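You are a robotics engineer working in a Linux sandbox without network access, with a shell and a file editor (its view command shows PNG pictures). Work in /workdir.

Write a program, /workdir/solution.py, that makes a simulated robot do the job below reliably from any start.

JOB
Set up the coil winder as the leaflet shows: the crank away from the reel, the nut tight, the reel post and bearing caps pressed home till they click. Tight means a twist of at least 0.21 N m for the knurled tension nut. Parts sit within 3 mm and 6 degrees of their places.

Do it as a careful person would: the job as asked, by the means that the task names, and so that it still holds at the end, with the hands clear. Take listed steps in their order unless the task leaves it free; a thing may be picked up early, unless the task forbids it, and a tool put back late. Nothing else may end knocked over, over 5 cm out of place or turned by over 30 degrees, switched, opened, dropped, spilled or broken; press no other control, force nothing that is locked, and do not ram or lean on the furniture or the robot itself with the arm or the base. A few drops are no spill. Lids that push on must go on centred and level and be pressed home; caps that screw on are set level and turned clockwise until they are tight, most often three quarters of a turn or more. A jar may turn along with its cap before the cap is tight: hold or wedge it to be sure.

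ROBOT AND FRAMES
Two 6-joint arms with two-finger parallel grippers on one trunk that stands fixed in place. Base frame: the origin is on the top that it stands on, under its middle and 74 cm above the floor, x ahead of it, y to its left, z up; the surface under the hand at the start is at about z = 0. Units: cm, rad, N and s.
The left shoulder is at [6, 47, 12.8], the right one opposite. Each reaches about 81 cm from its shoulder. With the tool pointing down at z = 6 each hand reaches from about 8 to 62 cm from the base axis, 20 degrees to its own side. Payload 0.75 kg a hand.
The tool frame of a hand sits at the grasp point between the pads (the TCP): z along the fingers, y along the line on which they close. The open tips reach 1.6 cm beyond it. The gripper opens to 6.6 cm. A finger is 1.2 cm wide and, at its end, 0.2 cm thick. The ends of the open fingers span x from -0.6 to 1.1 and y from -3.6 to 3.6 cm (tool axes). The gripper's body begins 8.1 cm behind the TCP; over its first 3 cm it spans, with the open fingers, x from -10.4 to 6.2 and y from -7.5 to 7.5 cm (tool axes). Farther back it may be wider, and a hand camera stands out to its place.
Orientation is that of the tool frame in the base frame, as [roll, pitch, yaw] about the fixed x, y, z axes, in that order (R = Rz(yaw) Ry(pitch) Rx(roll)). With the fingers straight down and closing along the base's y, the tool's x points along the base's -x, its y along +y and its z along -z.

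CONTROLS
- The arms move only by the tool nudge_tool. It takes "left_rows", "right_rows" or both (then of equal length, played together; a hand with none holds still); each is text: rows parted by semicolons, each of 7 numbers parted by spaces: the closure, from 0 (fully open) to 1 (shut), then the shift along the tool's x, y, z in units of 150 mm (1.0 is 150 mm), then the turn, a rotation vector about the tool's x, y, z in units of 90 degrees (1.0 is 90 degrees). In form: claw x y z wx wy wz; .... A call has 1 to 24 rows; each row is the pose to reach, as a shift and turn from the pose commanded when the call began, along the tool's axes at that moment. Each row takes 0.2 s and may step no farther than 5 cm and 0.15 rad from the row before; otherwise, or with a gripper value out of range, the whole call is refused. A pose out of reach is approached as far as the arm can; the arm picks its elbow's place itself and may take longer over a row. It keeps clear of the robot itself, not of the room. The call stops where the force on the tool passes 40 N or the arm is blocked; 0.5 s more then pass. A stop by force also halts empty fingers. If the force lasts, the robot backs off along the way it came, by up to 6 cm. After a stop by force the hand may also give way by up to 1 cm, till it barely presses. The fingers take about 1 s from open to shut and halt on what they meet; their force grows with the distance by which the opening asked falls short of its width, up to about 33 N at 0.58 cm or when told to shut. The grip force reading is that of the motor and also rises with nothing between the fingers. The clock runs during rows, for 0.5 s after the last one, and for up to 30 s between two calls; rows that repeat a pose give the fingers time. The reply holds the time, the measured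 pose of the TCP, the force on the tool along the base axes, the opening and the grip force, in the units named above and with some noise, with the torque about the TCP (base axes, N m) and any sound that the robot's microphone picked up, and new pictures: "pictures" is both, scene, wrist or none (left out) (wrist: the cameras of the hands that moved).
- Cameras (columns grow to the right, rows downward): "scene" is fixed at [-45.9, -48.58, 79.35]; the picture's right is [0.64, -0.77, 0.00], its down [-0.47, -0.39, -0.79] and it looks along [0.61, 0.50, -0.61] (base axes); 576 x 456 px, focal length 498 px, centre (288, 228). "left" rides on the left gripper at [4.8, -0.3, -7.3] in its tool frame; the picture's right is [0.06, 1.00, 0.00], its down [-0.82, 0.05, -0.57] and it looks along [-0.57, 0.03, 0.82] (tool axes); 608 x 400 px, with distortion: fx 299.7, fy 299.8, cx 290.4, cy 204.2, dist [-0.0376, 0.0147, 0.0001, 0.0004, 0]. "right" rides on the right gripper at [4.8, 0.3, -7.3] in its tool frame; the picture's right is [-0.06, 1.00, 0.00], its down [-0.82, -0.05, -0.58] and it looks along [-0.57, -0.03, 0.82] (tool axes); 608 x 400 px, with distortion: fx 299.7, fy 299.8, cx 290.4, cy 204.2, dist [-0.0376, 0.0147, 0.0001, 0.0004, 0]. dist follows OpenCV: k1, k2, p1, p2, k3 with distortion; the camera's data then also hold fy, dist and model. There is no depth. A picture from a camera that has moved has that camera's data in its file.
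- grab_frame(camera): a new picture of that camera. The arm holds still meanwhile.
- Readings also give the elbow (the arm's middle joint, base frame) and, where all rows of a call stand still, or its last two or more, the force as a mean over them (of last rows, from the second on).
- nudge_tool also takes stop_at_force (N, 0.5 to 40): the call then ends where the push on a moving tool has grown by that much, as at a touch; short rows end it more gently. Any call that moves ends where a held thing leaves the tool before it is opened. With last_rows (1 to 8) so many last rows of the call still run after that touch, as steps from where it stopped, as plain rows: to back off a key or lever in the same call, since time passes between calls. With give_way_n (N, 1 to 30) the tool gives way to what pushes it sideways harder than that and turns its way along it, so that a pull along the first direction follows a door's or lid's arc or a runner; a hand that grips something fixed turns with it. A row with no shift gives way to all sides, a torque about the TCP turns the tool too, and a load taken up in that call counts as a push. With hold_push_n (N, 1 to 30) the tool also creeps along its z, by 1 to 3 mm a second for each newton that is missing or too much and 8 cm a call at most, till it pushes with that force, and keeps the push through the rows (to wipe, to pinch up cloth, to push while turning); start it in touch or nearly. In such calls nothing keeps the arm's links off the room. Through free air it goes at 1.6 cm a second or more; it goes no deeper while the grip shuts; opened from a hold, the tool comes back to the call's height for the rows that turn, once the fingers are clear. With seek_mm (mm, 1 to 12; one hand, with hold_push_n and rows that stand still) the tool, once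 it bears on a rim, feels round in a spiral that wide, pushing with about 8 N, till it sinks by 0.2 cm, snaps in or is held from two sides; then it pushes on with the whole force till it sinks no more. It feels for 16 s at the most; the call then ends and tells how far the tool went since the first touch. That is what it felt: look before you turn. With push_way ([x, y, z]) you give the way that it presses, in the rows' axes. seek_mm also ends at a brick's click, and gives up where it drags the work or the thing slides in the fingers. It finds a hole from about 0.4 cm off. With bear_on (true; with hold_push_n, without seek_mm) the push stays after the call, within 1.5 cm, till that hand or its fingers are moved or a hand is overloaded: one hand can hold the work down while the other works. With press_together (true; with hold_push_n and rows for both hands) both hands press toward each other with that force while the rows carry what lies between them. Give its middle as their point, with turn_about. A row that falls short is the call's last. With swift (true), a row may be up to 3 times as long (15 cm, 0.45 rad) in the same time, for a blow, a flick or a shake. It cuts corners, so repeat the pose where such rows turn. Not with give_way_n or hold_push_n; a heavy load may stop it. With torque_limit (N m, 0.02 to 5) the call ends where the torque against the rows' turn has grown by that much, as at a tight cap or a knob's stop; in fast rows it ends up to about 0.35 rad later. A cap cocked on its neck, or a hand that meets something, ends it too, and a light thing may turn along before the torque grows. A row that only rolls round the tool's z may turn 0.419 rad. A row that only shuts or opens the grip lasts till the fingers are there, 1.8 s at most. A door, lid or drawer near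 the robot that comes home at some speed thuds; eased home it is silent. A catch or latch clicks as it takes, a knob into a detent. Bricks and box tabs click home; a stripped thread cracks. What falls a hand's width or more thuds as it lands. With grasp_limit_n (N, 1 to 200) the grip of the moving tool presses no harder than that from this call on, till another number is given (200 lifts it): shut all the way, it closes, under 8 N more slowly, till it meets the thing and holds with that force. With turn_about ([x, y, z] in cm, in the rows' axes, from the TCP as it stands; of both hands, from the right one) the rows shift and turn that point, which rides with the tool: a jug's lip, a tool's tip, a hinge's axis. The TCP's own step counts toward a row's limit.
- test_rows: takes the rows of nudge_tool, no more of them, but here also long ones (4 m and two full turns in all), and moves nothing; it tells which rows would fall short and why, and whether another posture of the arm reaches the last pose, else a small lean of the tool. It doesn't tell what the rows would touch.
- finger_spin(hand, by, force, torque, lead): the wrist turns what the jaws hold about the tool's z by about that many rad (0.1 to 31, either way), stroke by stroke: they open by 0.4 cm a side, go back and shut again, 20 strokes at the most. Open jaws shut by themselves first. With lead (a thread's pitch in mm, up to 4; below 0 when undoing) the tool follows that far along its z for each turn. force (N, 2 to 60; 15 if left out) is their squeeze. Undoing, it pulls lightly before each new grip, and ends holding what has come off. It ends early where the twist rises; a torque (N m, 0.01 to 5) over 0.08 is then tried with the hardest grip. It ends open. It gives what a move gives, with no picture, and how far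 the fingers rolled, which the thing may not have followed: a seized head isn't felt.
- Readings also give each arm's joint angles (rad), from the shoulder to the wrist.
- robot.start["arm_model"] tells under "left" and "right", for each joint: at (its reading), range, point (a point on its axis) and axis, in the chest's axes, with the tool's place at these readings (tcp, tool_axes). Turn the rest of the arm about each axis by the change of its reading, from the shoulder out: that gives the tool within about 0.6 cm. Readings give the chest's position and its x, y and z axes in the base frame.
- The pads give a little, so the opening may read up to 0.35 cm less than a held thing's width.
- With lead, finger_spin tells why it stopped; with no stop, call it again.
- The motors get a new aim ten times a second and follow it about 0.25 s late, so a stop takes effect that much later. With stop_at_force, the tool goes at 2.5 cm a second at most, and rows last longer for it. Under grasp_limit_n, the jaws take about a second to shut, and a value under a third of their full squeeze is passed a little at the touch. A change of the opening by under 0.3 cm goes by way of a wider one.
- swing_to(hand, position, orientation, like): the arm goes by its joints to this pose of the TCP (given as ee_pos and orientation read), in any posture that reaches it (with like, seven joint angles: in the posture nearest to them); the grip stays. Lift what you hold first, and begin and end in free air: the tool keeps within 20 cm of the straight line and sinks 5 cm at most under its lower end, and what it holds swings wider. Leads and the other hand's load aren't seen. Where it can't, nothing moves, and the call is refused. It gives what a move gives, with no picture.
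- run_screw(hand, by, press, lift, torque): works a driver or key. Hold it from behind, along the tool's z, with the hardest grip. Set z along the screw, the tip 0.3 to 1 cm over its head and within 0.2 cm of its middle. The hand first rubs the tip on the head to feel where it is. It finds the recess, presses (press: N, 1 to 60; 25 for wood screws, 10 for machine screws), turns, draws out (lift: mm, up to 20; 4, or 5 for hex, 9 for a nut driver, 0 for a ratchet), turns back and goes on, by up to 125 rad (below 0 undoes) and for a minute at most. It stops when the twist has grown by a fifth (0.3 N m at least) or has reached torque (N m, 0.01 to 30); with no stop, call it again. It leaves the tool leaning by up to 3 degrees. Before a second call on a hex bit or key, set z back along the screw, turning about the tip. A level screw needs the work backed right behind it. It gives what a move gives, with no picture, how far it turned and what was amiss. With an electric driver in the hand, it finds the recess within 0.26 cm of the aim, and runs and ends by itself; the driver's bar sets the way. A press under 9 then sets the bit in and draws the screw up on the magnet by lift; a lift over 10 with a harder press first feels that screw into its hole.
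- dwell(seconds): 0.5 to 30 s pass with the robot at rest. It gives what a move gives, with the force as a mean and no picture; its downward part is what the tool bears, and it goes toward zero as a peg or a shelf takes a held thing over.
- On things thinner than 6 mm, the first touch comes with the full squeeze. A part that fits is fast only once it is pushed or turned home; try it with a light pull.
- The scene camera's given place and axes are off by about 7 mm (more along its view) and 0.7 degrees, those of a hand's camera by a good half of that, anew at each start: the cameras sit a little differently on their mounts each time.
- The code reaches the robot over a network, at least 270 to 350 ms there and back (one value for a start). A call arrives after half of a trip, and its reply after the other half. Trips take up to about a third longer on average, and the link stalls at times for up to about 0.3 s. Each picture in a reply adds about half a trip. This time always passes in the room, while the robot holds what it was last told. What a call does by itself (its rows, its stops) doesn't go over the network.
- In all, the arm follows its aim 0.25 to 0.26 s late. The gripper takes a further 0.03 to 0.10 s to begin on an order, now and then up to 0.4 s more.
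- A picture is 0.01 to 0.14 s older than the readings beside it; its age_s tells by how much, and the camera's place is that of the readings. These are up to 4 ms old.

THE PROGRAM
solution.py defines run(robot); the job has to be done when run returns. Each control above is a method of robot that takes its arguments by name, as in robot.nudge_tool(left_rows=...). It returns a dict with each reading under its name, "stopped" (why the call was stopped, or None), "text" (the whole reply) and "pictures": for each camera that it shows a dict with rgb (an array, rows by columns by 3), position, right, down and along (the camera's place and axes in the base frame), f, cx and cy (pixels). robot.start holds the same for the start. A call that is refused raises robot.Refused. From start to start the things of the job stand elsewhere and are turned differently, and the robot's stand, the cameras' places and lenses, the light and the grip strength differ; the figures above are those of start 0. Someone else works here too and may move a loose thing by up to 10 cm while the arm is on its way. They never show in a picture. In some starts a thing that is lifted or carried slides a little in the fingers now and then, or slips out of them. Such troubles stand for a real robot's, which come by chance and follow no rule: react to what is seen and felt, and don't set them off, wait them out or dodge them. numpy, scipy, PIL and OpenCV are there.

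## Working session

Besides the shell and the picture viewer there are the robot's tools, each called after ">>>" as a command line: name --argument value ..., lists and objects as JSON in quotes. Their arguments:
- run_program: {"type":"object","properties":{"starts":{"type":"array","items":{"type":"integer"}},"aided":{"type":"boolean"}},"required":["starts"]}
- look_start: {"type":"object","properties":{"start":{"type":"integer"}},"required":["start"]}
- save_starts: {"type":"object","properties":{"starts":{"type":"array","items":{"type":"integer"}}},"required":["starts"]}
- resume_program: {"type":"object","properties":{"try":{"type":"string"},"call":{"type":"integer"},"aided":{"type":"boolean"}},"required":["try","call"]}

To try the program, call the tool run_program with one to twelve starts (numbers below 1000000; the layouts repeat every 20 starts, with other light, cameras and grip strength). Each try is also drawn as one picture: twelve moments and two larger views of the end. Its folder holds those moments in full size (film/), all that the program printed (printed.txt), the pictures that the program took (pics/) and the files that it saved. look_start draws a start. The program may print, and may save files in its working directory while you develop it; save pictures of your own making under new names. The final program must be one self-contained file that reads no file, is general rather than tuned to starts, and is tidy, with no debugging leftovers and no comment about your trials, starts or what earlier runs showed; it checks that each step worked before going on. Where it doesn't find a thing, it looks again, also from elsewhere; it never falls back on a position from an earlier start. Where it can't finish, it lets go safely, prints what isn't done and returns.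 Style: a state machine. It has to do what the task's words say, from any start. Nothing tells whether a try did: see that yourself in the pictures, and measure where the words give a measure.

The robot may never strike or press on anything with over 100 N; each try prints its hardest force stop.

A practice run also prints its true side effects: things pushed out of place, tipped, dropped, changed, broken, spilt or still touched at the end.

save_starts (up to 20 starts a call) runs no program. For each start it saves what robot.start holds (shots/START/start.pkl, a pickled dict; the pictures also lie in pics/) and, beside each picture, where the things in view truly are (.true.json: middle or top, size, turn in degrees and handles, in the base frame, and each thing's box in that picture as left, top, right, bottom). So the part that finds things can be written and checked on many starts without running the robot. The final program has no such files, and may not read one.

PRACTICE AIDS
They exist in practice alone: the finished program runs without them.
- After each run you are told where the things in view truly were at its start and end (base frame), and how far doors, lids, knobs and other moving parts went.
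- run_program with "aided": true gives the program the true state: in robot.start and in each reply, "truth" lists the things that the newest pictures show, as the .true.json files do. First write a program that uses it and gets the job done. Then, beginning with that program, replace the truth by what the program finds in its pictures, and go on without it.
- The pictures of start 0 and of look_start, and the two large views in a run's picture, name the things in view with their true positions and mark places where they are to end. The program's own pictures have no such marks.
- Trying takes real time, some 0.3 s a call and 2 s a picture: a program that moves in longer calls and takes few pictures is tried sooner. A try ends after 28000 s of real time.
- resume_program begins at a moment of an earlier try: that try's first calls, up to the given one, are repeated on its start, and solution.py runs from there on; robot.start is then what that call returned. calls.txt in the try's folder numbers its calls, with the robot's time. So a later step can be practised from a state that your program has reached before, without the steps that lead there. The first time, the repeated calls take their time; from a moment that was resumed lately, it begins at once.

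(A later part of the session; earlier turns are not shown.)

```bash
cd /workdir && ls -la . src dev && wc -l src/*.py && cat src/a_geometry.py src/b_camera.py
```

```text
.:
total 48
drwxr-xr-x  9 agent agent 4096 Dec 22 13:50 .
drwxr-xr-x 22 root  root  4096 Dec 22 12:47 ..
drwxr-xr-x  2 agent agent 4096 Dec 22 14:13 dev
drwxr-xr-x  2 agent agent 4096 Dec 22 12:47 pics
-rwxr-xr-x  1 agent agent   66 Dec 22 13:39 py
drwxr-xr-x 31 agent agent 4096 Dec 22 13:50 runs
drwxr-xr-x 22 agent agent 4096 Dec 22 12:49 shots
-rw-r--r--  1 agent agent 1519 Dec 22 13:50 solution.py
drwxr-xr-x  2 agent agent 4096 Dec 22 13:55 src
drwxr-xr-x  3 agent agent 4096 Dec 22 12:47 start0
drwxr-xr-x  2 agent agent 4096 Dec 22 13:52 v

dev:
total 431916
drwxr-xr-x 2 agent agent     4096 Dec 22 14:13 .
drwxr-xr-x 9 agent agent     4096 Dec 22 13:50 ..
-rw-r--r-- 1 agent agent      574 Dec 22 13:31 build.py
-rw-r--r-- 1 agent agent     2450 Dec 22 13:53 colstat.py
-rw-r--r-- 1 agent agent    64763 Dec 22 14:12 core.py
-rw-r--r-- 1 agent agent 53551618 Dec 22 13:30 d20.pkl
-rw-r--r-- 1 agent agent 56471944 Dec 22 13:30 d22.pkl
-rw-r--r-- 1 agent agent 55497635 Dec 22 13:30 d25.pkl
-rw-r--r-- 1 agent agent 54525194 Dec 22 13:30 d30.pkl
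-rw-r--r-- 1 agent agent 56472108 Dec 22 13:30 d33.pkl
-rw-r--r-- 1 agent agent 54524663 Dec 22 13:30 d37.pkl
-rw-r--r-- 1 agent agent 54525183 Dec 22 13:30 d39.pkl
-rw-r--r-- 1 agent agent 56472448 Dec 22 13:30 d8.pkl
-rw-r--r-- 1 agent agent     2714 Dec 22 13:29 dims.py
-rw-r--r-- 1 agent agent     2353 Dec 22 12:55 errfit.py
-rw-r--r-- 1 agent agent     1224 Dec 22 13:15 exp1.py
-rw-r--r-- 1 agent agent     1849 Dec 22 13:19 exp2.py
-rw-r--r-- 1 agent agent     1287 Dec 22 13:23 exp3.py
-rw-r--r-- 1 agent agent     5777 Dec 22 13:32 exp4.py
-rw-r--r-- 1 agent agent     1103 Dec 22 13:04 fingerfit.py
-rw-r--r-- 1 agent agent     2646 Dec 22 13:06 fingerfit2.py
-rw-r--r-- 1 agent agent     1445 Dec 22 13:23 lg.py
-rw-r--r-- 1 agent agent     4551 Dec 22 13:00 lib0.py
-rw-r--r-- 1 agent agent     3174 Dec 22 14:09 load.py
-rw-r--r-- 1 agent agent     1469 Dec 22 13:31 logger.py
-rw-r--r-- 1 agent agent      138 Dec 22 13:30 mk.py
-rw-r--r-- 1 agent agent      844 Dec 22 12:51 mont.py
-rw-r--r-- 1 agent agent     1690 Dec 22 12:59 off.py
-rw-r--r-- 1 agent agent      744 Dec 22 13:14 pl.py
-rw-r--r-- 1 agent agent     5769 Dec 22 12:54 platefit.py
-rw-r--r-- 1 agent agent     2032 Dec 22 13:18 simctl.py
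-rw-r--r-- 1 agent agent     1228 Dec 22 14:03 stiff.py
-rw-r--r-- 1 agent agent      259 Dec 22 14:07 sub.py
-rw-r--r-- 1 agent agent      742 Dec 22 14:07 tfind.py
-rw-r--r-- 1 agent agent     2017 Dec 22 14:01 tland.py
-rw-r--r-- 1 agent agent      705 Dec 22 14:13 tplan.py
-rw-r--r-- 1 agent agent      917 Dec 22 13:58 vfind.py

src:
total 88
drwxr-xr-x 2 agent agent 4096 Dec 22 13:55 .
drwxr-xr-x 9 agent agent 4096 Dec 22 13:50 ..
-rw-r--r-- 1 agent agent 3148 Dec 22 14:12 a_geometry.py
-rw-r--r-- 1 agent agent 9637 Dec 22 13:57 b_camera.py
-rw-r--r-- 1 agent agent 3145 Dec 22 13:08 c_plate.py
-rw-r--r-- 1 agent agent 4867 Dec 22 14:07 d1_solids.py
-rw-r--r-- 1 agent agent 4701 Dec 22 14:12 d2_parts.py
-rw-r--r-- 1 agent agent 8022 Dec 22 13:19 e_model.py
-rw-r--r-- 1 agent agent 6592 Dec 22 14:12 f_arm.py
-rw-r--r-- 1 agent agent 7460 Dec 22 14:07 g_bench.py
-rw-r--r-- 1 agent agent 7896 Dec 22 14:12 h_plan.py
-rw-r--r-- 1 agent agent 9218 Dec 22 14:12 i_find.py
  105 src/a_geometry.py
  205 src/b_camera.py
   69 src/c_plate.py
   96 src/d1_solids.py
  105 src/d2_parts.py
  149 src/e_model.py
  133 src/f_arm.py
  137 src/g_bench.py
  157 src/h_plan.py
  172 src/i_find.py
 1328 total
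"""Sets up the coil winder in the order of its leaflet.

Each hand first calibrates itself on the winder's base plate and surveys the bench with its
camera. Parts are found by colour and located by fitting the edges of solid models to the
pictures. A state machine then takes every part through look, pick, fit and check; a part that
lies on its side, or that only the other hand can fit, is first stood on a free spot.

Lengths are in cm, angles in rad, forces in N.
"""
import copy
import itertools
import math
from dataclasses import dataclass, replace
from functools import cached_property

import cv2
import numpy as np
from scipy import ndimage
from scipy.spatial import ConvexHull
from scipy.spatial.transform import Rotation

DEG = math.pi / 180
X, Y, Z = np.eye(3)
TOOL_DOWN = np.diag([-1.0, 1.0, -1.0])


# ------------------------------------------------------------------------------------ geometry

def norm(v):
    return np.linalg.norm(v, axis=-1)


def unit(v):
    return v / (norm(v)[..., None] + 1e-12)


def wrap(angle, period=2 * math.pi):
    return (angle + period / 2) % period - period / 2


def rot(vector):
    """Rotation matrices of rotation vectors (any leading dimensions)."""
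    vector = np.asarray(vector, float)
    return Rotation.from_rotvec(vector.reshape(-1, 3)).as_matrix().reshape(vector.shape + (3,))


def rotvec(matrix):
    return Rotation.from_matrix(matrix.reshape(-1, 3, 3)).as_rotvec().reshape(matrix.shape[:-1])


def turn_onto(a, b):
    """The smallest rotation that takes direction a to direction b."""
    axis = np.cross(a, b)
    return rot(unit(axis) * math.atan2(norm(axis), a @ b))


def apply(matrix, vector):
    return (matrix @ vector[..., None])[..., 0]


class Pose:
    """A rigid transform; p and R may have leading batch dimensions."""

    def __init__(self, p=(0, 0, 0), R=np.eye(3)):
        self.p, self.R = np.array(p, float), np.array(R, float)

    def __matmul__(self, other):
        return Pose(self.p + apply(self.R, other.p), self.R @ other.R)

    def __call__(self, points):
        return np.asarray(points, float) @ self.R.T + self.p

    def __add__(self, shift):
        return Pose(self.p + shift, self.R)

    def __getitem__(self, index):
        return Pose(self.p[index], self.R[index])

    @staticmethod
    def stack(poses):
        return Pose([a.p for a in poses], [a.R for a in poses])

    def inv(self):
        back = np.swapaxes(self.R, -1, -2)
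        return Pose(-apply(back, self.p), back)

    def moved(self, step):
        """Shifted and turned about its own origin by a 6-vector in the outer axes."""
        return Pose(self.p + step[..., :3], rot(step[..., 3:]) @ self.R)

    def minus(self, other):
        """The 6-vector by which `other` has to be moved to become this pose."""
        return np.concatenate([self.p - other.p, rotvec(self.R @ np.swapaxes(other.R, -1, -2))], -1)

    @property
    def yaw(self):
        return math.atan2(self.R[1, 0], self.R[0, 0])

    @property
    def tilt(self):
        return math.acos(np.clip(self.R[2, 2], -1, 1))


def level_pose(x, y, z, yaw=0.0):
    return Pose([x, y, z], rot(yaw * Z))


# ------------------------------------------------------------------------------------ pictures

class Lens:
    """Projection between a hand camera's own frame and its picture."""

    def __init__(self, picture):
        self.focal = np.array([picture["f"], picture.get("fy", picture["f"])])
        self.centre = np.array([picture["cx"], picture["cy"]]) - 0.5
        self.dist = np.array(picture.get("dist", np.zeros(5)), float)
        self.shape = picture["rgb"].shape[:2]

    def project(self, points):
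        flat = np.clip(points[..., :2] / np.maximum(points[..., 2:], 0.2), -3, 3)
        x, y = flat[..., 0], flat[..., 1]
        k1, k2, p1, p2, k3 = self.dist
        r2 = np.minimum(x * x + y * y, 2.0)
        gain = 1 + r2 * (k1 + r2 * (k2 + r2 * k3))
        bent = np.stack([x * gain + 2 * p1 * x * y + p2 * (r2 + 2 * x * x),
                         y * gain + 2 * p2 * x * y + p1 * (r2 + 2 * y * y)], -1)
        return bent * self.focal + self.centre

    def ray(self, pixels):
        pixels = np.asarray(pixels, float)
        rays = np.ones(pixels.shape[:-1] + (3,))
        rays[..., :2] = (pixels - self.centre) / self.focal
        for _ in range(3):
            rays[..., :2] += (pixels - self.project(rays)) / self.focal
        return unit(rays)


def sample(image, pixels):
    """Bilinear samples of an image, zero outside it."""
    flat = np.asarray(pixels, np.float32).reshape(-1, 2)
    grid = np.zeros((len(flat) // 1024 + 1, 1024, 2), np.float32)
    grid.reshape(-1, 2)[:len(flat)] = flat
    values = cv2.remap(image, grid, None, cv2.INTER_LINEAR)
    return values.reshape((-1,) + image.shape[2:])[:len(flat)].reshape(pixels.shape[:-1] + image.shape[2:])


def edge_normals(lens, points, tangents):
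    """Pixels of edge points given in the camera's frame, and the edges' normals in the picture."""
    pixels = lens.project(points)
    along = unit(lens.project(points + 0.01 * tangents) - pixels)
    return pixels, np.stack([along[:, 1], -along[:, 0]], -1)


def edge_peaks(image, pixels, normals, reach, keep=3):
    """The strongest colour steps within `reach` pixels along each normal: offsets and heights."""
    offsets = np.arange(-reach - 1.5, reach + 1.6, 0.5)
    along = np.stack([-normals[:, 1], normals[:, 0]], -1)[:, None]
    line = pixels[:, None] + offsets[:, None] * normals[:, None]
    profile = sum(sample(image, line + side * along).astype(np.float32) for side in (-1, 0, 1)) / 3
    slope = norm(profile[:, 2:] - profile[:, :-2])
    before, at, after = slope[:, :-2], slope[:, 1:-1], slope[:, 2:]
    height = np.where((at >= before) & (at > after), at, 0)
    place = offsets[2:-2] + 0.25 * (before - after) / np.minimum(before - 2 * at + after, -1e-6)
    best = np.argsort(-height * np.exp(-0.5 * (offsets[2:-2] / reach) ** 2), axis=1)[:, :keep]
    return np.take_along_axis(place, best, 1), np.take_along_axis(height, best, 1)


def ramp(value, low, high):
    return np.clip((value - low) / (high - low), 0, 1)


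def tones(rgb):
    """Redness, yellowness and brightness as logarithms, which light and colour cast only shift."""
    red, green, blue = np.moveaxis(np.log(rgb.astype(np.float32) + 8), -1, 0)
    return np.stack([red - green, green - blue, green], -1)


def colour_maps(image, wood):
    """How well each pixel suits each material, from 0 to 255; `wood` holds the bench top's tones."""
    red, yellow, light = np.moveaxis(tones(image) - wood, -1, 0)
    blue = ramp(yellow, -0.45, -0.6)
    green = ramp(red - 0.65 * np.minimum(yellow, 0), -0.17, -0.3)
    grey = ramp(yellow, -0.08, -0.2) * (1 - blue) * (1 - green)
    brass = ramp(yellow - np.maximum(red, 0), 0.14, 0.26)
    orange = ramp(red - 0.25 * yellow, 0.14, 0.24)
    plain = (1 - brass) * (1 - orange)
    maps = dict(blue=blue, green=green, grey=grey, brass=brass, orange=orange,
                white=grey * ramp(light, -0.4, 0.25), black=grey * ramp(light, 0, -0.5),
                cork=plain * ramp(red + yellow, -0.06, 0.2),
                wood=plain * (1 - grey) * (1 - blue) * (1 - green) * ramp(light, -1.2, -0.8))
    return {name: (255 * share).astype(np.uint8) for name, share in maps.items()}


# Outline of the finger on the tool's +y side as its camera sees it, y counted from the pad:
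# two points of the outer edge, the two corners of the tip, and a point of the inner edge.
FINGER_OUTLINE = np.array([[1.14, 0.811, 0.16], [0.852, 0.183, 1.6], [0.897, -0.007, 1.6],
                           [-0.131, -0.012, 1.6], [-1.899, 0.485, -3.22]])
FULL_OPENING = 6.6


def finger_outline(side, opening):
    return (FINGER_OUTLINE + opening / 2 * Y) * [1, side, 1]


class View:
    """A picture of a hand camera with the joint angles at which it was taken."""

    def __init__(self, arm, rgb, q, opening):
        self.arm, self.lens, self.q, self.opening = arm, arm.lens, q, opening
        self.image = cv2.GaussianBlur(np.ascontiguousarray(rgb, np.uint8), (0, 0), 0.7)
        self.update()

    def update(self):
        """Takes the camera's pose, and the area its fingers leave free, from the arm's model."""
        model = self.arm.model
        self.tool = model.tool(self.q)
        self.pose = self.tool @ model.mount
        rows, columns = self.lens.shape
        self.free = np.zeros(self.lens.shape, np.uint8)
        self.free[2:-2, 2:-2] = 255
        for side in (-1, 1):
            outer, top, _, corner, inner = pixels = self.lens.project(
                model.mount.inv()(finger_outline(side, self.opening)))
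            shoulder = outer + (outer - top) * 28 / max(outer[1] - top[1], 1)
            border = columns * (0.5 + side)
            shape = np.vstack([[border, shoulder[1]], shoulder, pixels, corner + 3 * (inner - corner),
                               [border, 2 * rows]]).round().astype(np.int32)
            cv2.fillPoly(self.free, [shape], 0)
            cv2.polylines(self.free, [shape], True, 0, 5)

    @cached_property
    def colours(self):
        return colour_maps(self.image, self.arm.wood)

    def local(self, points):
        return (points - self.pose.p) @ self.pose.R

    def project(self, points):
        return self.lens.project(self.local(points))

    def shows(self, points):
        local = self.local(points)
        return (sample(self.free, self.lens.project(local)) == 255) & (local[..., 2] > 2)

    def on_plane(self, pixels, height):
        rays = self.lens.ray(pixels) @ self.pose.R.T
        return self.pose.p + rays * ((height - self.pose.p[2]) / np.minimum(rays[..., 2:], -0.05))


@dataclass
class Fit:
    """A shape's pose as fitted to pictures; `support` is the share of its edges that were found."""
    pose: Pose
    support: float
    count: int
    information: np.ndarray


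MIN_EDGE = 3.0
FREE = np.array([3, 3, 3, 0.2, 0.2, 0.2])


def match_edges(shape, pose, view, reach, hidden):
    """Edge offsets found in one view, and their derivative by a step of the shape's pose."""
    points, tangents = shape.edges(pose.inv()(view.pose.p))
    points, tangents = pose(points), tangents @ pose.R.T
    local = view.local(points)
    pixels, normals = edge_normals(view.lens, local, tangents @ view.pose.R)
    use = local[:, 2] > 2
    for side in (-1, 0, 1):
        use &= sample(view.free, pixels + side * min(reach, 4) * normals) == 255
    if hidden and use.any():
        use[use] = ~hidden(points[use], view)
    points, local, pixels, normals = points[use], local[use], pixels[use], normals[use]
    offsets, heights = edge_peaks(view.image, pixels, normals, reach)
    slope = np.c_[normals, -(normals * local[:, :2]).sum(1) / local[:, 2]] * view.lens.focal[0] / local[:, 2:]
    slope = slope @ view.pose.R.T
    return offsets, heights, np.c_[slope, np.cross(points - pose.p, slope)]


def edge_support(found, slope):
    """The share of edges found, with half the say for the direction in which the fewest were."""
    across = (unit(slope[:, :2]) @ circle(1, count=24)[:12, :2].T) ** 4
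    return float(found.mean() + ((found @ across + found.mean()) / (across.sum(0) + 1)).min()) / 2


def fit_shape(shape, guess, views, sigma, reaches=(4, 2), hidden=None, axes=np.eye(3), start=None):
    """Fits a shape's edges to views. `sigma` tells how far, along and about `axes`, `guess` may be off."""
    both = np.kron(np.eye(2), axes)
    stiffness = both @ np.diag(np.asarray(sigma, float) ** -2) @ both.T
    pose, support, count, information = start or guess, 0.0, 0, np.zeros((6, 6))
    for reach in reaches:
        matches = [match_edges(shape, pose, view, reach, hidden) for view in views]
        offsets, heights, slope = (np.concatenate(parts) for parts in zip(*matches))
        count = len(offsets)
        if count < 8:
            return Fit(pose, 0.0, count, np.zeros((6, 6)))
        trust = np.where(heights > MIN_EDGE, heights / (heights + 12), 0)
        trust *= heights / (heights.max(1, keepdims=True) + 1e-9)
        strayed, step = pose.minus(guess), np.zeros(6)
        for spread in np.geomspace(0.7 * reach, max(0.2 * reach, 0.6), 6):
            misses = offsets - (slope @ step)[:, None]
            weights = trust * np.exp(-0.5 * (misses / spread) ** 2)
            weights /= (weights.sum(1, keepdims=True) + 0.3) * max(spread, 0.8) ** 2
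            information = slope.T @ (slope * weights.sum(1)[:, None])
            pull = slope.T @ (weights * misses).sum(1) - stiffness @ (strayed + step)
            step += np.linalg.solve(information + stiffness, pull)
        support = edge_support(((abs(misses) < max(0.2 * reach, 1.0)) & (trust > 0.1)).any(1), slope)
        pose = pose.moved(step)
    return Fit(pose, support, count, information)
```

```bash
cd /workdir && cat src/c_plate.py src/d1_solids.py src/d2_parts.py
```

```text
# ------------------------------------------------------------------------------- the base plate

PLATE_HALF = (7.19, 15.0)
PLATE_TOP = 2.4
POST_SOCKET = (1.8, 10.6)
PIN_HOLES = ((4.4, 3.6), (4.4, -3.4))
UPRIGHT_SOCKETS = ((-3.4, 1.0), (-3.4, -10.4))
PLATE_CUTS = [(POST_SOCKET, (0.938, 0.938)), ((-5.6, 8.64), (0.81, 3.93))]
PLATE_CUTS += [(socket, (1.535, 0.842)) for socket in UPRIGHT_SOCKETS]
PIN_HOLE_RADIUS = 0.63


class Outline:
    """A set of lines that are edges from wherever they are seen."""

    def __init__(self, segments, spacing):
        self.points, self.tangents = [], []
        for a, b in np.asarray(segments, float):
            count = max(1, min(round(norm(b - a) / spacing), 30))
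            self.points += [a + (b - a) * (k + 1) / (count + 1) for k in range(count)]
            self.tangents += [unit(b - a)] * count
        self.points, self.tangents = np.array(self.points), np.array(self.tangents)

    def edges(self, _eye):
        return self.points, self.tangents


def rectangle(centre, half, z=0.0):
    return np.array([[centre[0] + a * half[0], centre[1] + b * half[1], z]
                     for a, b in ((1, 1), (-1, 1), (-1, -1), (1, -1))])


def circle(radius, z=0.0, count=32, centre=(0, 0)):
    angles = np.arange(count) * 2 * math.pi / count
    return np.c_[centre[0] + radius * np.cos(angles), centre[1] + radius * np.sin(angles), np.full(count, z)]


PLATE_LOOPS = [rectangle((0, 0), PLATE_HALF)] + [rectangle(*cut) for cut in PLATE_CUTS]
PLATE_LOOPS += [circle(PIN_HOLE_RADIUS * 1.02, 0, 16, hole) for hole in PIN_HOLES]
PLATE = Outline([pair for loop in PLATE_LOOPS for pair in zip(loop, np.roll(loop, 1, 0))], 0.45)


def green(image):
    red, middle, blue = np.moveaxis(image.astype(np.float32), -1, 0)
    return (middle > 1.08 * red) & (middle > 1.02 * blue) & (middle > 50)


def search_plate(views, near=None):
    """A rough pose of the plate from where the views are green, or None."""
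    cell, half = 0.3, 60
    span = np.arange(-half, half + 1) * cell
    middle, margin = ((28, 0), 70) if near is None else (near.p[:2], 13)
    wide = np.arange(-half - margin, half + margin + 1) * cell
    grid = np.stack(np.broadcast_arrays(middle[0] + wide[:, None], middle[1] + wide, PLATE_TOP), -1)
    seen = sum((green(sample(view.image, view.project(grid))) * 2.0 - 1) * view.shows(grid) for view in views)
    best, found = 100 / cell ** 2, None
    for yaw in np.arange(-180, 180, 5) * DEG if near is None else near.yaw + np.arange(-6, 7, 3) * DEG:
        template = np.zeros((len(span), len(span)), np.float32)
        surround = rectangle((0, 0), np.add(PLATE_HALF, 2))
        for loop, value in zip([surround] + PLATE_LOOPS, [-1, 1] + [-5] * 6):
            corners = (loop @ rot(yaw * Z).T)[:, 1::-1] / cell + half
            cv2.fillPoly(template, [corners.round().astype(np.int32)], value)
        scores = cv2.matchTemplate(seen.astype(np.float32), template, cv2.TM_CCORR)
        i, j = np.unravel_index(scores.argmax(), scores.shape)
        if scores[i, j] > best:
            best, found = scores[i, j], Pose(grid[i + half, j + half], rot(yaw * Z))
    return found


# --------------------------------------------------------------------------------- solid models

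class Piece:
    """A convex body; a round one has its axis along z."""

    def __init__(self, corners, is_round=False):
        self.corners, self.is_round = np.array(corners, float), is_round
        low, high = self.corners.min(0), self.corners.max(0)
        self.middle, self.half = (low + high) / 2, (high - low) / 2
        self.hull = ConvexHull(self.corners)
        self.planes = np.unique(self.hull.equations.round(6), axis=0)

    def contains(self, points):
        return (points @ self.planes[:, :3].T + self.planes[:, 3] < 0).all(-1)

    def distance(self, points):
        """Signed distance of points from the box or cylinder round the piece."""
        beyond = abs(points - self.middle)
        if self.is_round:
            beyond = np.stack([norm(beyond[..., :2]), beyond[..., 2]], -1)
        beyond = beyond - self.half[-beyond.shape[-1]:]
        return norm(np.maximum(beyond, 0)) + np.minimum(beyond.max(-1), 0)

    def hides(self, points, eye):
        """Whether the piece lies between each point and the eye."""
        start = points @ self.planes[:, :3].T + self.planes[:, 3] + 0.004
        rate = (eye - points) @ self.planes[:, :3].T + 1e-12
        cross = -start / rate
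        return np.where(rate < 0, cross, 0).max(1) < np.where(rate > 0, cross, 1).min(1)

    def creases(self, spacing):
        """Points along the edges, each with the edge's direction and its two faces' normals."""
        hull = self.hull
        for face, neighbours in enumerate(hull.neighbors):
            for corner, other in enumerate(neighbours):
                first, second = hull.equations[[face, other], :3]
                if face < other and first @ second < 0.9999:
                    a, b = self.corners[np.delete(hull.simplices[face], corner)]
                    count = max(1, round(norm(b - a) / spacing))
                    yield from ((a + (b - a) * (k + 0.5) / count, unit(b - a), first, second) for k in range(count))


def turned(*profile, centre=(0, 0)):
    """A round piece through (radius, height) pairs."""
    count = 36 if max(radius for radius, _ in profile) > 1 else 24
    return Piece(np.vstack([circle(radius, z, count, centre) for radius, z in profile]), True)


def block(half, low, high, centre=(0, 0)):
    return Piece(np.vstack([rectangle(centre, half, z) for z in (low, high)]))


def mirrored(half_depth, *outline):
    """Two prisms along y, with an outline of (x, z) pairs and its mirror image."""
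    return [Piece([(side * x, y, z) for x, z in outline for y in (-half_depth, half_depth)]) for side in (-1, 1)]


class Solid:
    """A union of convex pieces, perhaps with a bore through it along z."""

    def __init__(self, *pieces, bore=0.0, spacing=0.2):
        self.pieces, self.bore = pieces, bore
        self.corners = np.vstack([piece.corners for piece in pieces])
        self.bounds = Piece(self.corners, all(piece.is_round for piece in pieces))
        self.middle, self.height = self.bounds.middle, self.corners[:, 2].max()
        self.radius = norm(self.corners - self.middle).max()
        creases = []
        for piece in pieces:
            own = np.array(list(piece.creases(spacing)))
            point, first, second = own[:, 0], 0.01 * own[:, 2], 0.01 * own[:, 3]
            covered = np.zeros((3, len(own)), bool)
            for other in set(pieces) - {piece}:
                covered |= other.contains(point + [first + second, first - second, second - first])
            creases.append(own[~covered.any(0) | (covered[0] & (covered[1] != covered[2]))])
        for z, face in ((0, -Z), (self.height, Z)) if bore else ():
            creases.append([(point, unit(np.cross(Z, point)), face, 0 * Z) for point in circle(bore, z, 20)])
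        self.points, self.tangents, self.first, self.second = np.concatenate(creases).transpose(1, 0, 2)
        on_end = np.maximum(abs(self.first[:, 2]), abs(self.second[:, 2])) > 0.99
        self.sharp = on_end | ((self.first * self.second).sum(1) < 0.6)
        spread = self.middle + self.bounds.half * np.random.default_rng(0).uniform(-1, 1, (4000, 3))
        self.inner = spread[self.distance(spread) < -0.15][:60]

    def distance(self, points):
        return np.min([piece.distance(points) for piece in self.pieces], 0)

    def hides(self, points, eye):
        return np.any([piece.hides(points, eye) for piece in self.pieces], 0)

    def edges(self, eye):
        """The outline and the sharp edges seen from a point given in the solid's own frame."""
        first, second = (((eye - self.points) * normal).sum(1) > 0 for normal in (self.first, self.second))
        seen = (first != second) | (self.sharp & first)
        seen[seen] = ~self.hides(self.points[seen], eye)
        return self.points[seen], self.tangents[seen]


# ------------------------------------------------------------------------------------ the parts

@dataclass(eq=False)
class Kind:
    """A sort of part. Its frame has z along its axis and, but for the mandrel, starts at its foot.

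    pinches: where it may be gripped, as (height, direction of the squeeze, width).
    ups:     the directions that point up when it rests on a level floor, as it is fitted first.
    turns:   in how many ways round its axis it fits.
    """
    name: str
    count: int
    colour: str
    solid: Solid
    pinches: list
    ups: tuple = (Z, X)
    turns: int = 36

    @property
    def reversible(self):
        return self.solid.bore > 0 or len(self.solid.pieces) == 1

    @cached_property
    def turnings(self):
        """The turns about its axis that leave it as it was."""
        return Pose(np.zeros((self.turns, 3)), rot(np.arange(self.turns)[:, None] * 2 * math.pi / self.turns * Z))

    def resting(self, up, place, yaw=0.0):
        """Its pose on the floor point `place`."""
        turn = rot(yaw * Z) @ (rot(math.pi * X) if up[2] == -1 else turn_onto(up, Z))
        middle = turn @ self.solid.middle
        return Pose(np.subtract(place, [middle[0], middle[1], (self.solid.corners @ up).min()]), turn)


PIN = Kind("guide pin", 2, "brass",
           Solid(turned((0.43, 0), (0.6, 0.17), (0.6, 4.43), (0.43, 4.6))), [(3.5, 0, 1.2)])
ROLLER = Kind("guide roller", 2, "white",
              Solid(turned((1.6, 0), (1.6, 0.6), (1.2, 1)), turned((1.2, 1), (1.6, 1.4), (1.6, 2)), bore=0.64),
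              [(0.85, 0, 3.2)])
POST = Kind("reel post", 1, "grey",
            Solid(block((0.9, 0.9), 0, 1.5), turned((1.6, 1.5), (1.6, 1.9)),
                  turned((0.6, 1.9), (0.6, 7.55), (0.48, 7.67)), turned((0.39, 7.67), (0.39, 9.3), (0.3, 9.4))),
            [(6.3, angle * DEG, 1.2) for angle in range(0, 90, 10)], (Z, unit(X - 0.161 * Z)), 4)
DISC = Kind("cork brake disc", 1, "cork", Solid(turned((2.2, 0), (2.2, 0.8)), bore=0.65), [(0.75, 0, 4.4)])
REEL = Kind("copper wire reel", 1, "orange",
            Solid(turned((2.8, 0), (2.8, 0.3)), turned((2.5, 0.3), (2.5, 3.7)), turned((2.8, 3.7), (2.8, 4)), bore=0.7),
            [(3.3, 0, 5.6)])
COLLAR = Kind("blue collar", 1, "blue", Solid(turned((1.6, 0), (1.6, 1.2)), bore=0.65), [(0.8, 0, 3.2)])
NUT = Kind("knurled tension nut", 1, "brass", Solid(turned((1.5, 0), (1.5, 1.4)), bore=0.47), [(0.9, 0, 3.0)])
UPRIGHT = Kind("winder upright", 2, "grey",
               Solid(block((1.5, 0.8), 0, 1.6), block((2, 0.8), 1.6, 6.4),
                     *mirrored(0.8, (0.54, 6.4), (2, 6.4), (2, 7.7), (1.9, 7.8), (0.73, 7.8), (0.54, 7.61))),
               [(5.2, 90 * DEG, 1.6), (6.0, 0, 4.0)], (Z, Y, X, -Z), 2)
MANDREL = Kind("crank mandrel", 1, "grey",
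               Solid(turned((0.5, -7.15), (0.5, -4.75)), turned((1, -4.75), (1, 4.75)),
                     turned((0.5, 4.75), (0.5, 7.45)), turned((2.3, 7.45), (2.3, 8.45)), spacing=0.35),
               [(1.0, 0, 2.0)], (unit(X + 0.107 * Z),))
CAP = Kind("bearing cap", 2, "black",
           Solid(block((2.4, 0.9), 0.8, 1.8), *mirrored(0.9, (2.06, 0.8), (2.4, 0.8), (2.4, 0), (2.18, 0), (2.06, 0.12))),
           [(1.35, 90 * DEG, 1.8), (1.0, 0, 4.8)], (Z, Y, -Z, X), 2)
KINDS = (PIN, ROLLER, POST, DISC, REEL, COLLAR, NUT, UPRIGHT, MANDREL, CAP)


@dataclass(eq=False)
class Part:
    kind: Kind
    pose: Pose
    likeness: float = 0.0
    fitted: bool = False

    @property
    def middle(self):
        return self.pose(self.kind.solid.middle)

    @property
    def corners(self):
        return self.pose(self.kind.solid.corners)

    def hides(self, points, eye):
        inward = self.pose.inv()
        return self.kind.solid.hides(inward(points), inward(eye))


@dataclass(eq=False)
class Step:
    """A part's seat in the plate's frame, how far it slides to get there, and whether it clicks home."""
    kind: Kind
    seat: Pose
    depth: float
    clicks: bool = False


NUT_TRAVEL, NUT_PITCH = 0.7, 0.125
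LEAFLET = [*(Step(PIN, Pose([*hole, -1.6]), 1.6) for hole in PIN_HOLES),
           *(Step(ROLLER, Pose([*hole, 0]), 3.0) for hole in PIN_HOLES),
           Step(POST, Pose([*POST_SOCKET, -1.5]), 1.5, True),
           Step(DISC, Pose([*POST_SOCKET, 0.4]), 7.5),
           Step(REEL, Pose([*POST_SOCKET, 1.2]), 6.7),
           Step(COLLAR, Pose([*POST_SOCKET, 5.2]), 2.7),
           Step(NUT, Pose([*POST_SOCKET, 6.4 + NUT_TRAVEL]), 0.8),
           *(Step(UPRIGHT, Pose([*socket, -1.6]), 1.6) for socket in UPRIGHT_SOCKETS),
           Step(MANDREL, Pose([*np.mean(UPRIGHT_SOCKETS, 0), 5.3], rot(90 * DEG * X)), 1.4),
           *(Step(CAP, Pose([*socket, 5.4]), 0.8, True) for socket in UPRIGHT_SOCKETS)]
```

```bash
cd /workdir && cat src/e_model.py src/f_arm.py
```

```text
# ------------------------------------------------------------------- kinematics and calibration

HAND_LENGTH = 20.0
ARM_LENGTH = 60.6
WRIST_REACH = 59.6


def pose_of(reply, hand):
    return Pose(reply[hand + "_ee_pos"], Rotation.from_euler("xyz", reply[hand + "_orientation"]).as_matrix())


class ArmModel:
    """An arm's kinematics as its motors read them, and the errors that give the true pose.

    errors: joint offsets (6), then a shift and turn each of the arm's foot (6) and its tool (6).
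    """
    ERROR_SIGMA = np.r_[np.array([1.0, 0.7, 0.7, 3, 2, 2]) * DEG, [0.1] * 3, [0.2 * DEG] * 3,
                        [0.1] * 3, [0.3 * DEG] * 3]

    def __init__(self, start, hand):
        given = start["arm_model"][hand]
        self.joints = [k for k, axis in enumerate(given["axis"]) if any(axis)]
        chest = Pose(start["chest position"], Rotation.from_matrix(np.transpose(start["chest axes"])).as_matrix())
        self.home = np.array(given["at"])[self.joints]
        self.limits = np.array(given["range"])[self.joints]
        self.points = chest(given["point"])[self.joints]
        self.axes = unit(np.array(given["axis"])[self.joints] @ chest.R.T)
        self.tcp = chest @ Pose(given["tcp"], Rotation.from_matrix(np.transpose(given["tool_axes"])).as_matrix())
        self.shoulder = self.points[1]
        self.errors = np.zeros(len(self.ERROR_SIGMA))
        picture = start["pictures"][hand]
        axes = Rotation.from_matrix(np.transpose([picture[k] for k in ("right", "down", "along")])).as_matrix()
        self.mount = pose_of(start, hand).inv() @ Pose(picture["position"], axes)

    def chain(self, q):
        """The tool's pose as read at joint angles q, and the joints' points and axes."""
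        turns = rot(self.axes * (q - self.home)[..., None])
        link = Pose(np.zeros(q.shape[:-1] + (3,)), np.broadcast_to(np.eye(3), q.shape[:-1] + (3, 3)))
        points, axes = [], []
        for k in range(6):
            points.append(link.p + link.R @ self.points[k])
            axes.append(link.R @ self.axes[k])
            link = link @ Pose(self.points[k] - turns[..., k, :, :] @ self.points[k], turns[..., k, :, :])
        return link @ self.tcp, np.stack(points, -2), np.stack(axes, -2)

    def tool(self, q, errors=None):
        """The true pose of the fingers at joint angles q."""
        errors = self.errors if errors is None else errors
        foot = Pose(self.shoulder).moved(errors[..., 6:12]) @ Pose(-self.shoulder)
        return foot @ self.chain(q + errors[..., :6])[0] @ Pose().moved(errors[..., 12:18])

    def solve(self, pose, q):
        """The joint angles near q at which the tool is read at `pose`."""
        q = np.broadcast_to(q, pose.p.shape[:-1] + (6,))
        for _ in range(25):
            now, points, axes = self.chain(q)
            miss = pose.minus(now)
            if abs(miss).max() < 1e-5:
                break
            slope = np.concatenate([np.cross(axes, now.p[..., None, :] - points), 20 * axes], -1)
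            normal = slope @ np.swapaxes(slope, -1, -2) + 1e-3 * np.eye(6)
            step = np.linalg.solve(normal, slope @ (miss * [1, 1, 1, 20, 20, 20])[..., None])[..., 0]
            q = q + step / np.maximum(1, 2.5 * abs(step[..., :5]).max(-1, keepdims=True))
        return q

    def joints_for(self, pose):
        """Joint angles that truly bring the fingers to `pose`; NaN where there are none."""
        foot = Pose(self.shoulder).moved(self.errors[6:12]) @ Pose(-self.shoulder)
        pose = foot.inv() @ pose @ Pose().moved(self.errors[12:18]).inv()
        wrist = pose.p - HAND_LENGTH * pose.R[..., 2] - self.shoulder
        near = (norm(wrist) < WRIST_REACH) & (norm(wrist[..., :2]) > 8)
        wrist, pose = wrist[near], pose[near]
        azimuth = np.arctan2(wrist[:, 1], wrist[:, 0])
        bend = np.arccos(norm(wrist) / ARM_LENGTH)
        shoulder, elbow = np.arccos(unit(wrist)[:, 2]) - bend - 0.2, 2 * bend + 0.2
        yaw = np.arctan2(-pose.R[:, 1, 0] - pose.R[:, 0, 1], pose.R[:, 1, 1] - pose.R[:, 0, 0])
        seed = np.c_[-azimuth, shoulder, elbow, 0 * yaw, math.pi - shoulder - elbow, azimuth - yaw]
        q = np.full(near.shape + (6,), np.nan)
        if near.any():
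            q[near] = wrap(self.solve(pose, seed) - self.errors[:6])
        within = ((q > self.limits[:, 0] + 0.05) & (q < self.limits[:, 1] - 0.05)).all(-1) & (q[..., 4] > 0.25)
        return np.where(within[..., None], q, np.nan)


def find_mount(arm, views):
    """Places a hand's camera relative to its fingers, which alone stay sharp in the mean picture."""
    mean = View(arm, np.mean([view.image for view in views], 0, np.float32).round(), views[0].q, FULL_OPENING)
    mean.pose, mean.free = arm.model.mount, np.full(arm.lens.shape, 255, np.uint8)
    outlines = [finger_outline(side, np.mean([view.opening for view in views])) for side in (-1, 1)]
    fingers = Outline([line[k:k + 2] for line in outlines for k in (0, 2, 3)], 0.13)
    shifts = itertools.product((-0.4, 0, 0.4), (-0.3, 0, 0.3), (-1, 0, 1))
    fits = [fit_shape(fingers, Pose(), [mean], [0.8] * 3 + [0.3 * DEG] * 3, (12, 5, 2),
                      start=Pose(mean.pose.R @ shift)) for shift in shifts]
    best = max(fits, key=lambda fit: fit.support)
    arm.model.mount = best.pose.inv() @ arm.model.mount
    return best.support > 0.8


@dataclass
class Sighting:
    """A thing's pose in a camera's frame; `weight` whitens a miss given in that frame."""
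    arm: object
    q: np.ndarray
    thing: object
    pose: Pose
    weight: np.ndarray


def sighting(view, thing, fit, floor=0.02):
    both = np.kron(np.eye(2), view.pose.R)
    spread = np.linalg.inv(both.T @ fit.information @ both + 1e-3 * np.eye(6))
    spread += np.diag([floor] * 3 + [floor / 20] * 3) ** 2
    return Sighting(view.arm, view.q, thing, view.pose.inv() @ fit.pose, np.linalg.cholesky(np.linalg.inv(spread)).T)


def calibrate(arms, sightings):
    """Adjusts both arms' errors, and the level poses of the things sighted, to all sightings."""
    things = list({id(seen.thing): seen.thing for seen in sightings}.values())
    size, delta = len(ArmModel.ERROR_SIGMA), 1e-5
    column = {id(thing): len(arms) * size + 3 * k for k, thing in enumerate(things)}
    level = np.eye(6)[[0, 1, 5]]
    stiffness = np.r_[np.tile(ArmModel.ERROR_SIGMA, len(arms)), np.tile([5, 5, 0.3], len(things))] ** -2.0
    for scale in (300, 30, 10, 4, 4, 4):
        normal = np.diag(stiffness)
        pull = -stiffness * np.concatenate([arm.model.errors for arm in arms] + [np.zeros(3 * len(things))])
        for index, arm in enumerate(arms):
            own = [seen for seen in sightings if seen.arm is arm]
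            if not own:
                continue
            q, measured = np.array([seen.q for seen in own]), Pose.stack([seen.pose for seen in own])
            places = Pose.stack([seen.thing.pose for seen in own])
            errors = arm.model.errors + np.vstack([np.zeros(size), delta * np.eye(size)])[:, None]
            cameras = (arm.model.tool(q, errors) @ arm.model.mount).inv()
            misses = np.concatenate([(cameras @ places).minus(measured),
                                     (cameras[0] @ places.moved(delta * level[:, None])).minus(measured)])
            misses = apply(np.array([seen.weight for seen in own]), misses)
            for k, seen in enumerate(own):
                columns = np.r_[index * size + np.arange(size), column[id(seen.thing)] + np.arange(3)]
                slope = (misses[1:, k] - misses[0, k]) / delta
                trust = 1 / (1 + (norm(misses[0, k]) / scale) ** 2)
                normal[np.ix_(columns, columns)] += trust * slope @ slope.T
                pull[columns] -= trust * slope @ misses[0, k]
        step = np.linalg.solve(normal, pull)
        for index, arm in enumerate(arms):
            arm.model.errors = arm.model.errors + step[index * size:(index + 1) * size]
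        for thing in things:
            thing.pose = thing.pose.moved(step[column[id(thing)]:][:3] @ level)


# ---------------------------------------------------------------------------------- moving an arm

class Setback(Exception):
    """A step did not go as it should."""


class Arm:
    """Moves one hand by true poses, making up for the sag and the friction of its joints."""
    ROW_SHIFT, ROW_TURN, ROWS = 4.6, 0.14, 24
    STIFFNESS = np.array([4300, 26500, 22700, 7800, 3700, 1040])

    def __init__(self, robot, name):
        self.robot, self.name, self.side = robot, name, 1 if name == "left" else -1
        self.model = ArmModel(robot.start, name)
        self.lens = Lens(robot.start["pictures"][name])
        self.opening_asked, self.bias, self.clicks = FULL_OPENING, np.zeros(6), 0
        self.wood, self.aim_known = None, False
        self.read(robot.start)
        self.goal, self.aim = self.q, pose_of(robot.start, name)

    def read(self, reply):
        self.reply = reply
        angles = np.array(reply[self.name + "_joint angles"])[self.model.joints]
        self.q = self.model.solve(pose_of(reply, self.name), angles)
        self.opening = reply[self.name + "_width"]
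        self.clicks += any(sound in reply.get("heard", "") for sound in ("snap", "click"))

    @property
    def tool(self):
        return self.model.tool(self.q)

    def joints_for(self, pose):
        q = self.model.joints_for(pose)
        if np.isnan(q).any():
            raise Setback(f"a pose is out of the {self.name} arm's reach")
        return q

    def lead(self, q, travel):
        """How far the motors must be aimed beyond joint angles q to get there by `travel`."""
        reach = norm(self.model.chain(q)[1][..., 4, :2] - self.model.shoulder[:2])[..., None]
        sag = np.array([0, 6.3, -7.3, 0, 0, 0]) - reach * [0, 0.55, 0, 0, 0, 0]
        friction = np.array([1.3, 1.5, 6.0, 2.5, 2.6, 1.7]) + reach * [0, 0.18, 0, 0, 0, 0]
        return (sag + friction * np.clip(travel / 0.003, -1, 1)) / 1000 + self.bias

    def send(self, aims, picture=False, **options):
        """Runs rows that lead the motors' aim through these poses."""
        rows = []
        for before, after in zip([self.aim] + aims, aims):
            step = after.minus(before)
            count = int(max(norm(step[:3]) / self.ROW_SHIFT, norm(step[3:]) / self.ROW_TURN)) + 1
            rows += [before.moved(step * (k + 1) / count) for k in range(count)]
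        closure = float(np.clip(1 - self.opening_asked / FULL_OPENING, 0, 1))
        while rows:
            batch, rows = Pose.stack(rows[:self.ROWS]), rows[self.ROWS:]
            steps = (self.aim.inv() @ batch).minus(Pose()) / np.repeat([15, math.pi / 2], 3)
            options[self.name + "_rows"] = ";".join(" ".join(f"{v:.6f}" for v in (closure, *s)) for s in steps)
            self.read(self.robot.nudge_tool(pictures="wrist" if picture and not rows else "none", **options))
            self.aim = batch[-1]
            if self.reply["stopped"]:
                self.goal, self.aim, self.aim_known = self.q, pose_of(self.reply, self.name), False
                raise Setback(f"the {self.name} arm stopped: {self.reply['stopped']}")

    def follow(self, path, opening=None, rest=0, **options):
        """Goes through rows of joint angles and then stands still for `rest` rows."""
        path = np.atleast_2d(path)
        self.opening_asked = self.opening_asked if opening is None else opening
        aims = self.model.chain(path + self.lead(path, np.diff(path, axis=0, prepend=[self.q])))[0]
        self.goal = path[-1]
        self.send([aims[k] for k in range(len(path))] + [aims[-1]] * rest, **options)

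    def rows_between(self, start, end, shift=3.5):
        poses = self.model.chain(np.linspace(start, end, 13))[0]
        steps = poses[1:].minus(poses[:-1])
        count = int(12 * max(norm(steps[:, :3]).max() / shift, norm(steps[:, 3:]).max() / 0.125)) + 1
        return np.linspace(start, end, count + 1)[1:]

    def line(self, pose, step=2.0, **options):
        """Goes straight to a pose, `step` cm a row."""
        start = self.model.tool(self.goal)
        way = pose.minus(start)
        count = int(max(norm(way[:3]) / step, norm(way[3:]) / 0.1)) + 1
        self.follow(self.joints_for(start.moved(np.linspace(0, way, count + 1)[1:])), **options)

    def give(self):
        """How far each joint's aim must be led for the fingers to press down with one newton."""
        tool, points, axes = self.model.chain(self.q + self.model.errors[:6])
        return -np.cross(axes, tool(PAD) - points)[:, 2] / self.STIFFNESS

    def press(self, force, **options):
        """Presses down where the hand is, free of side forces."""
        self.follow(self.q + np.outer([0.5, 1, 1], force * self.give()), **options)

    def settle(self, pose, heights=(0.9, 0.55, 0.25, 0)):
        """Comes down on a pose in short steps, each making up for the error of the one before."""
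        for height in heights:
            self.line(pose + height * Z)
            self.learn()

    def sink(self, pose, force):
        """Lowers the hand toward a pose, and beyond, till it bears on something; gives the height left."""
        sag = force * self.give() @ (self.give() * self.STIFFNESS)
        aim = self.model.tool(self.goal).p[2] - pose.p[2]
        while True:
            height = self.tool.p[2] - pose.p[2]
            if height - aim > sag or height < -0.8:
                return height
            aim -= min(1.35 * sag - (height - aim), 0.7)
            self.line(pose + aim * Z, step=0.4)

    def learn(self):
        """Takes part of the error left by a move in free air into the next ones."""
        self.bias = np.clip(self.bias + 0.5 * (self.goal - self.q), -0.04, 0.04)

    def grip(self, opening, **options):
        """Moves the fingers alone."""
        self.opening_asked = opening
        self.send([self.aim] * 2, **options)

    def swing(self, q):
        """Goes to joint angles by an absolute order, after which the motors' aim is known again."""
        self.goal, self.bias, self.aim_known = q, np.zeros(6), True
        self.aim = self.model.chain(q + self.lead(q, 0 * q))[0]
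        like = np.zeros(7)
        like[self.model.joints] = q
        self.read(self.robot.swing_to(hand=self.name, position=self.aim.p.tolist(), like=like.tolist(),
                                      orientation=Rotation.from_matrix(self.aim.R).as_euler("xyz").tolist()))

    def look(self):
        if self.name not in (self.reply.get("pictures") or {}):
            self.send([self.aim], picture=True)
        return View(self, self.reply["pictures"].pop(self.name)["rgb"], self.q, self.opening)
```

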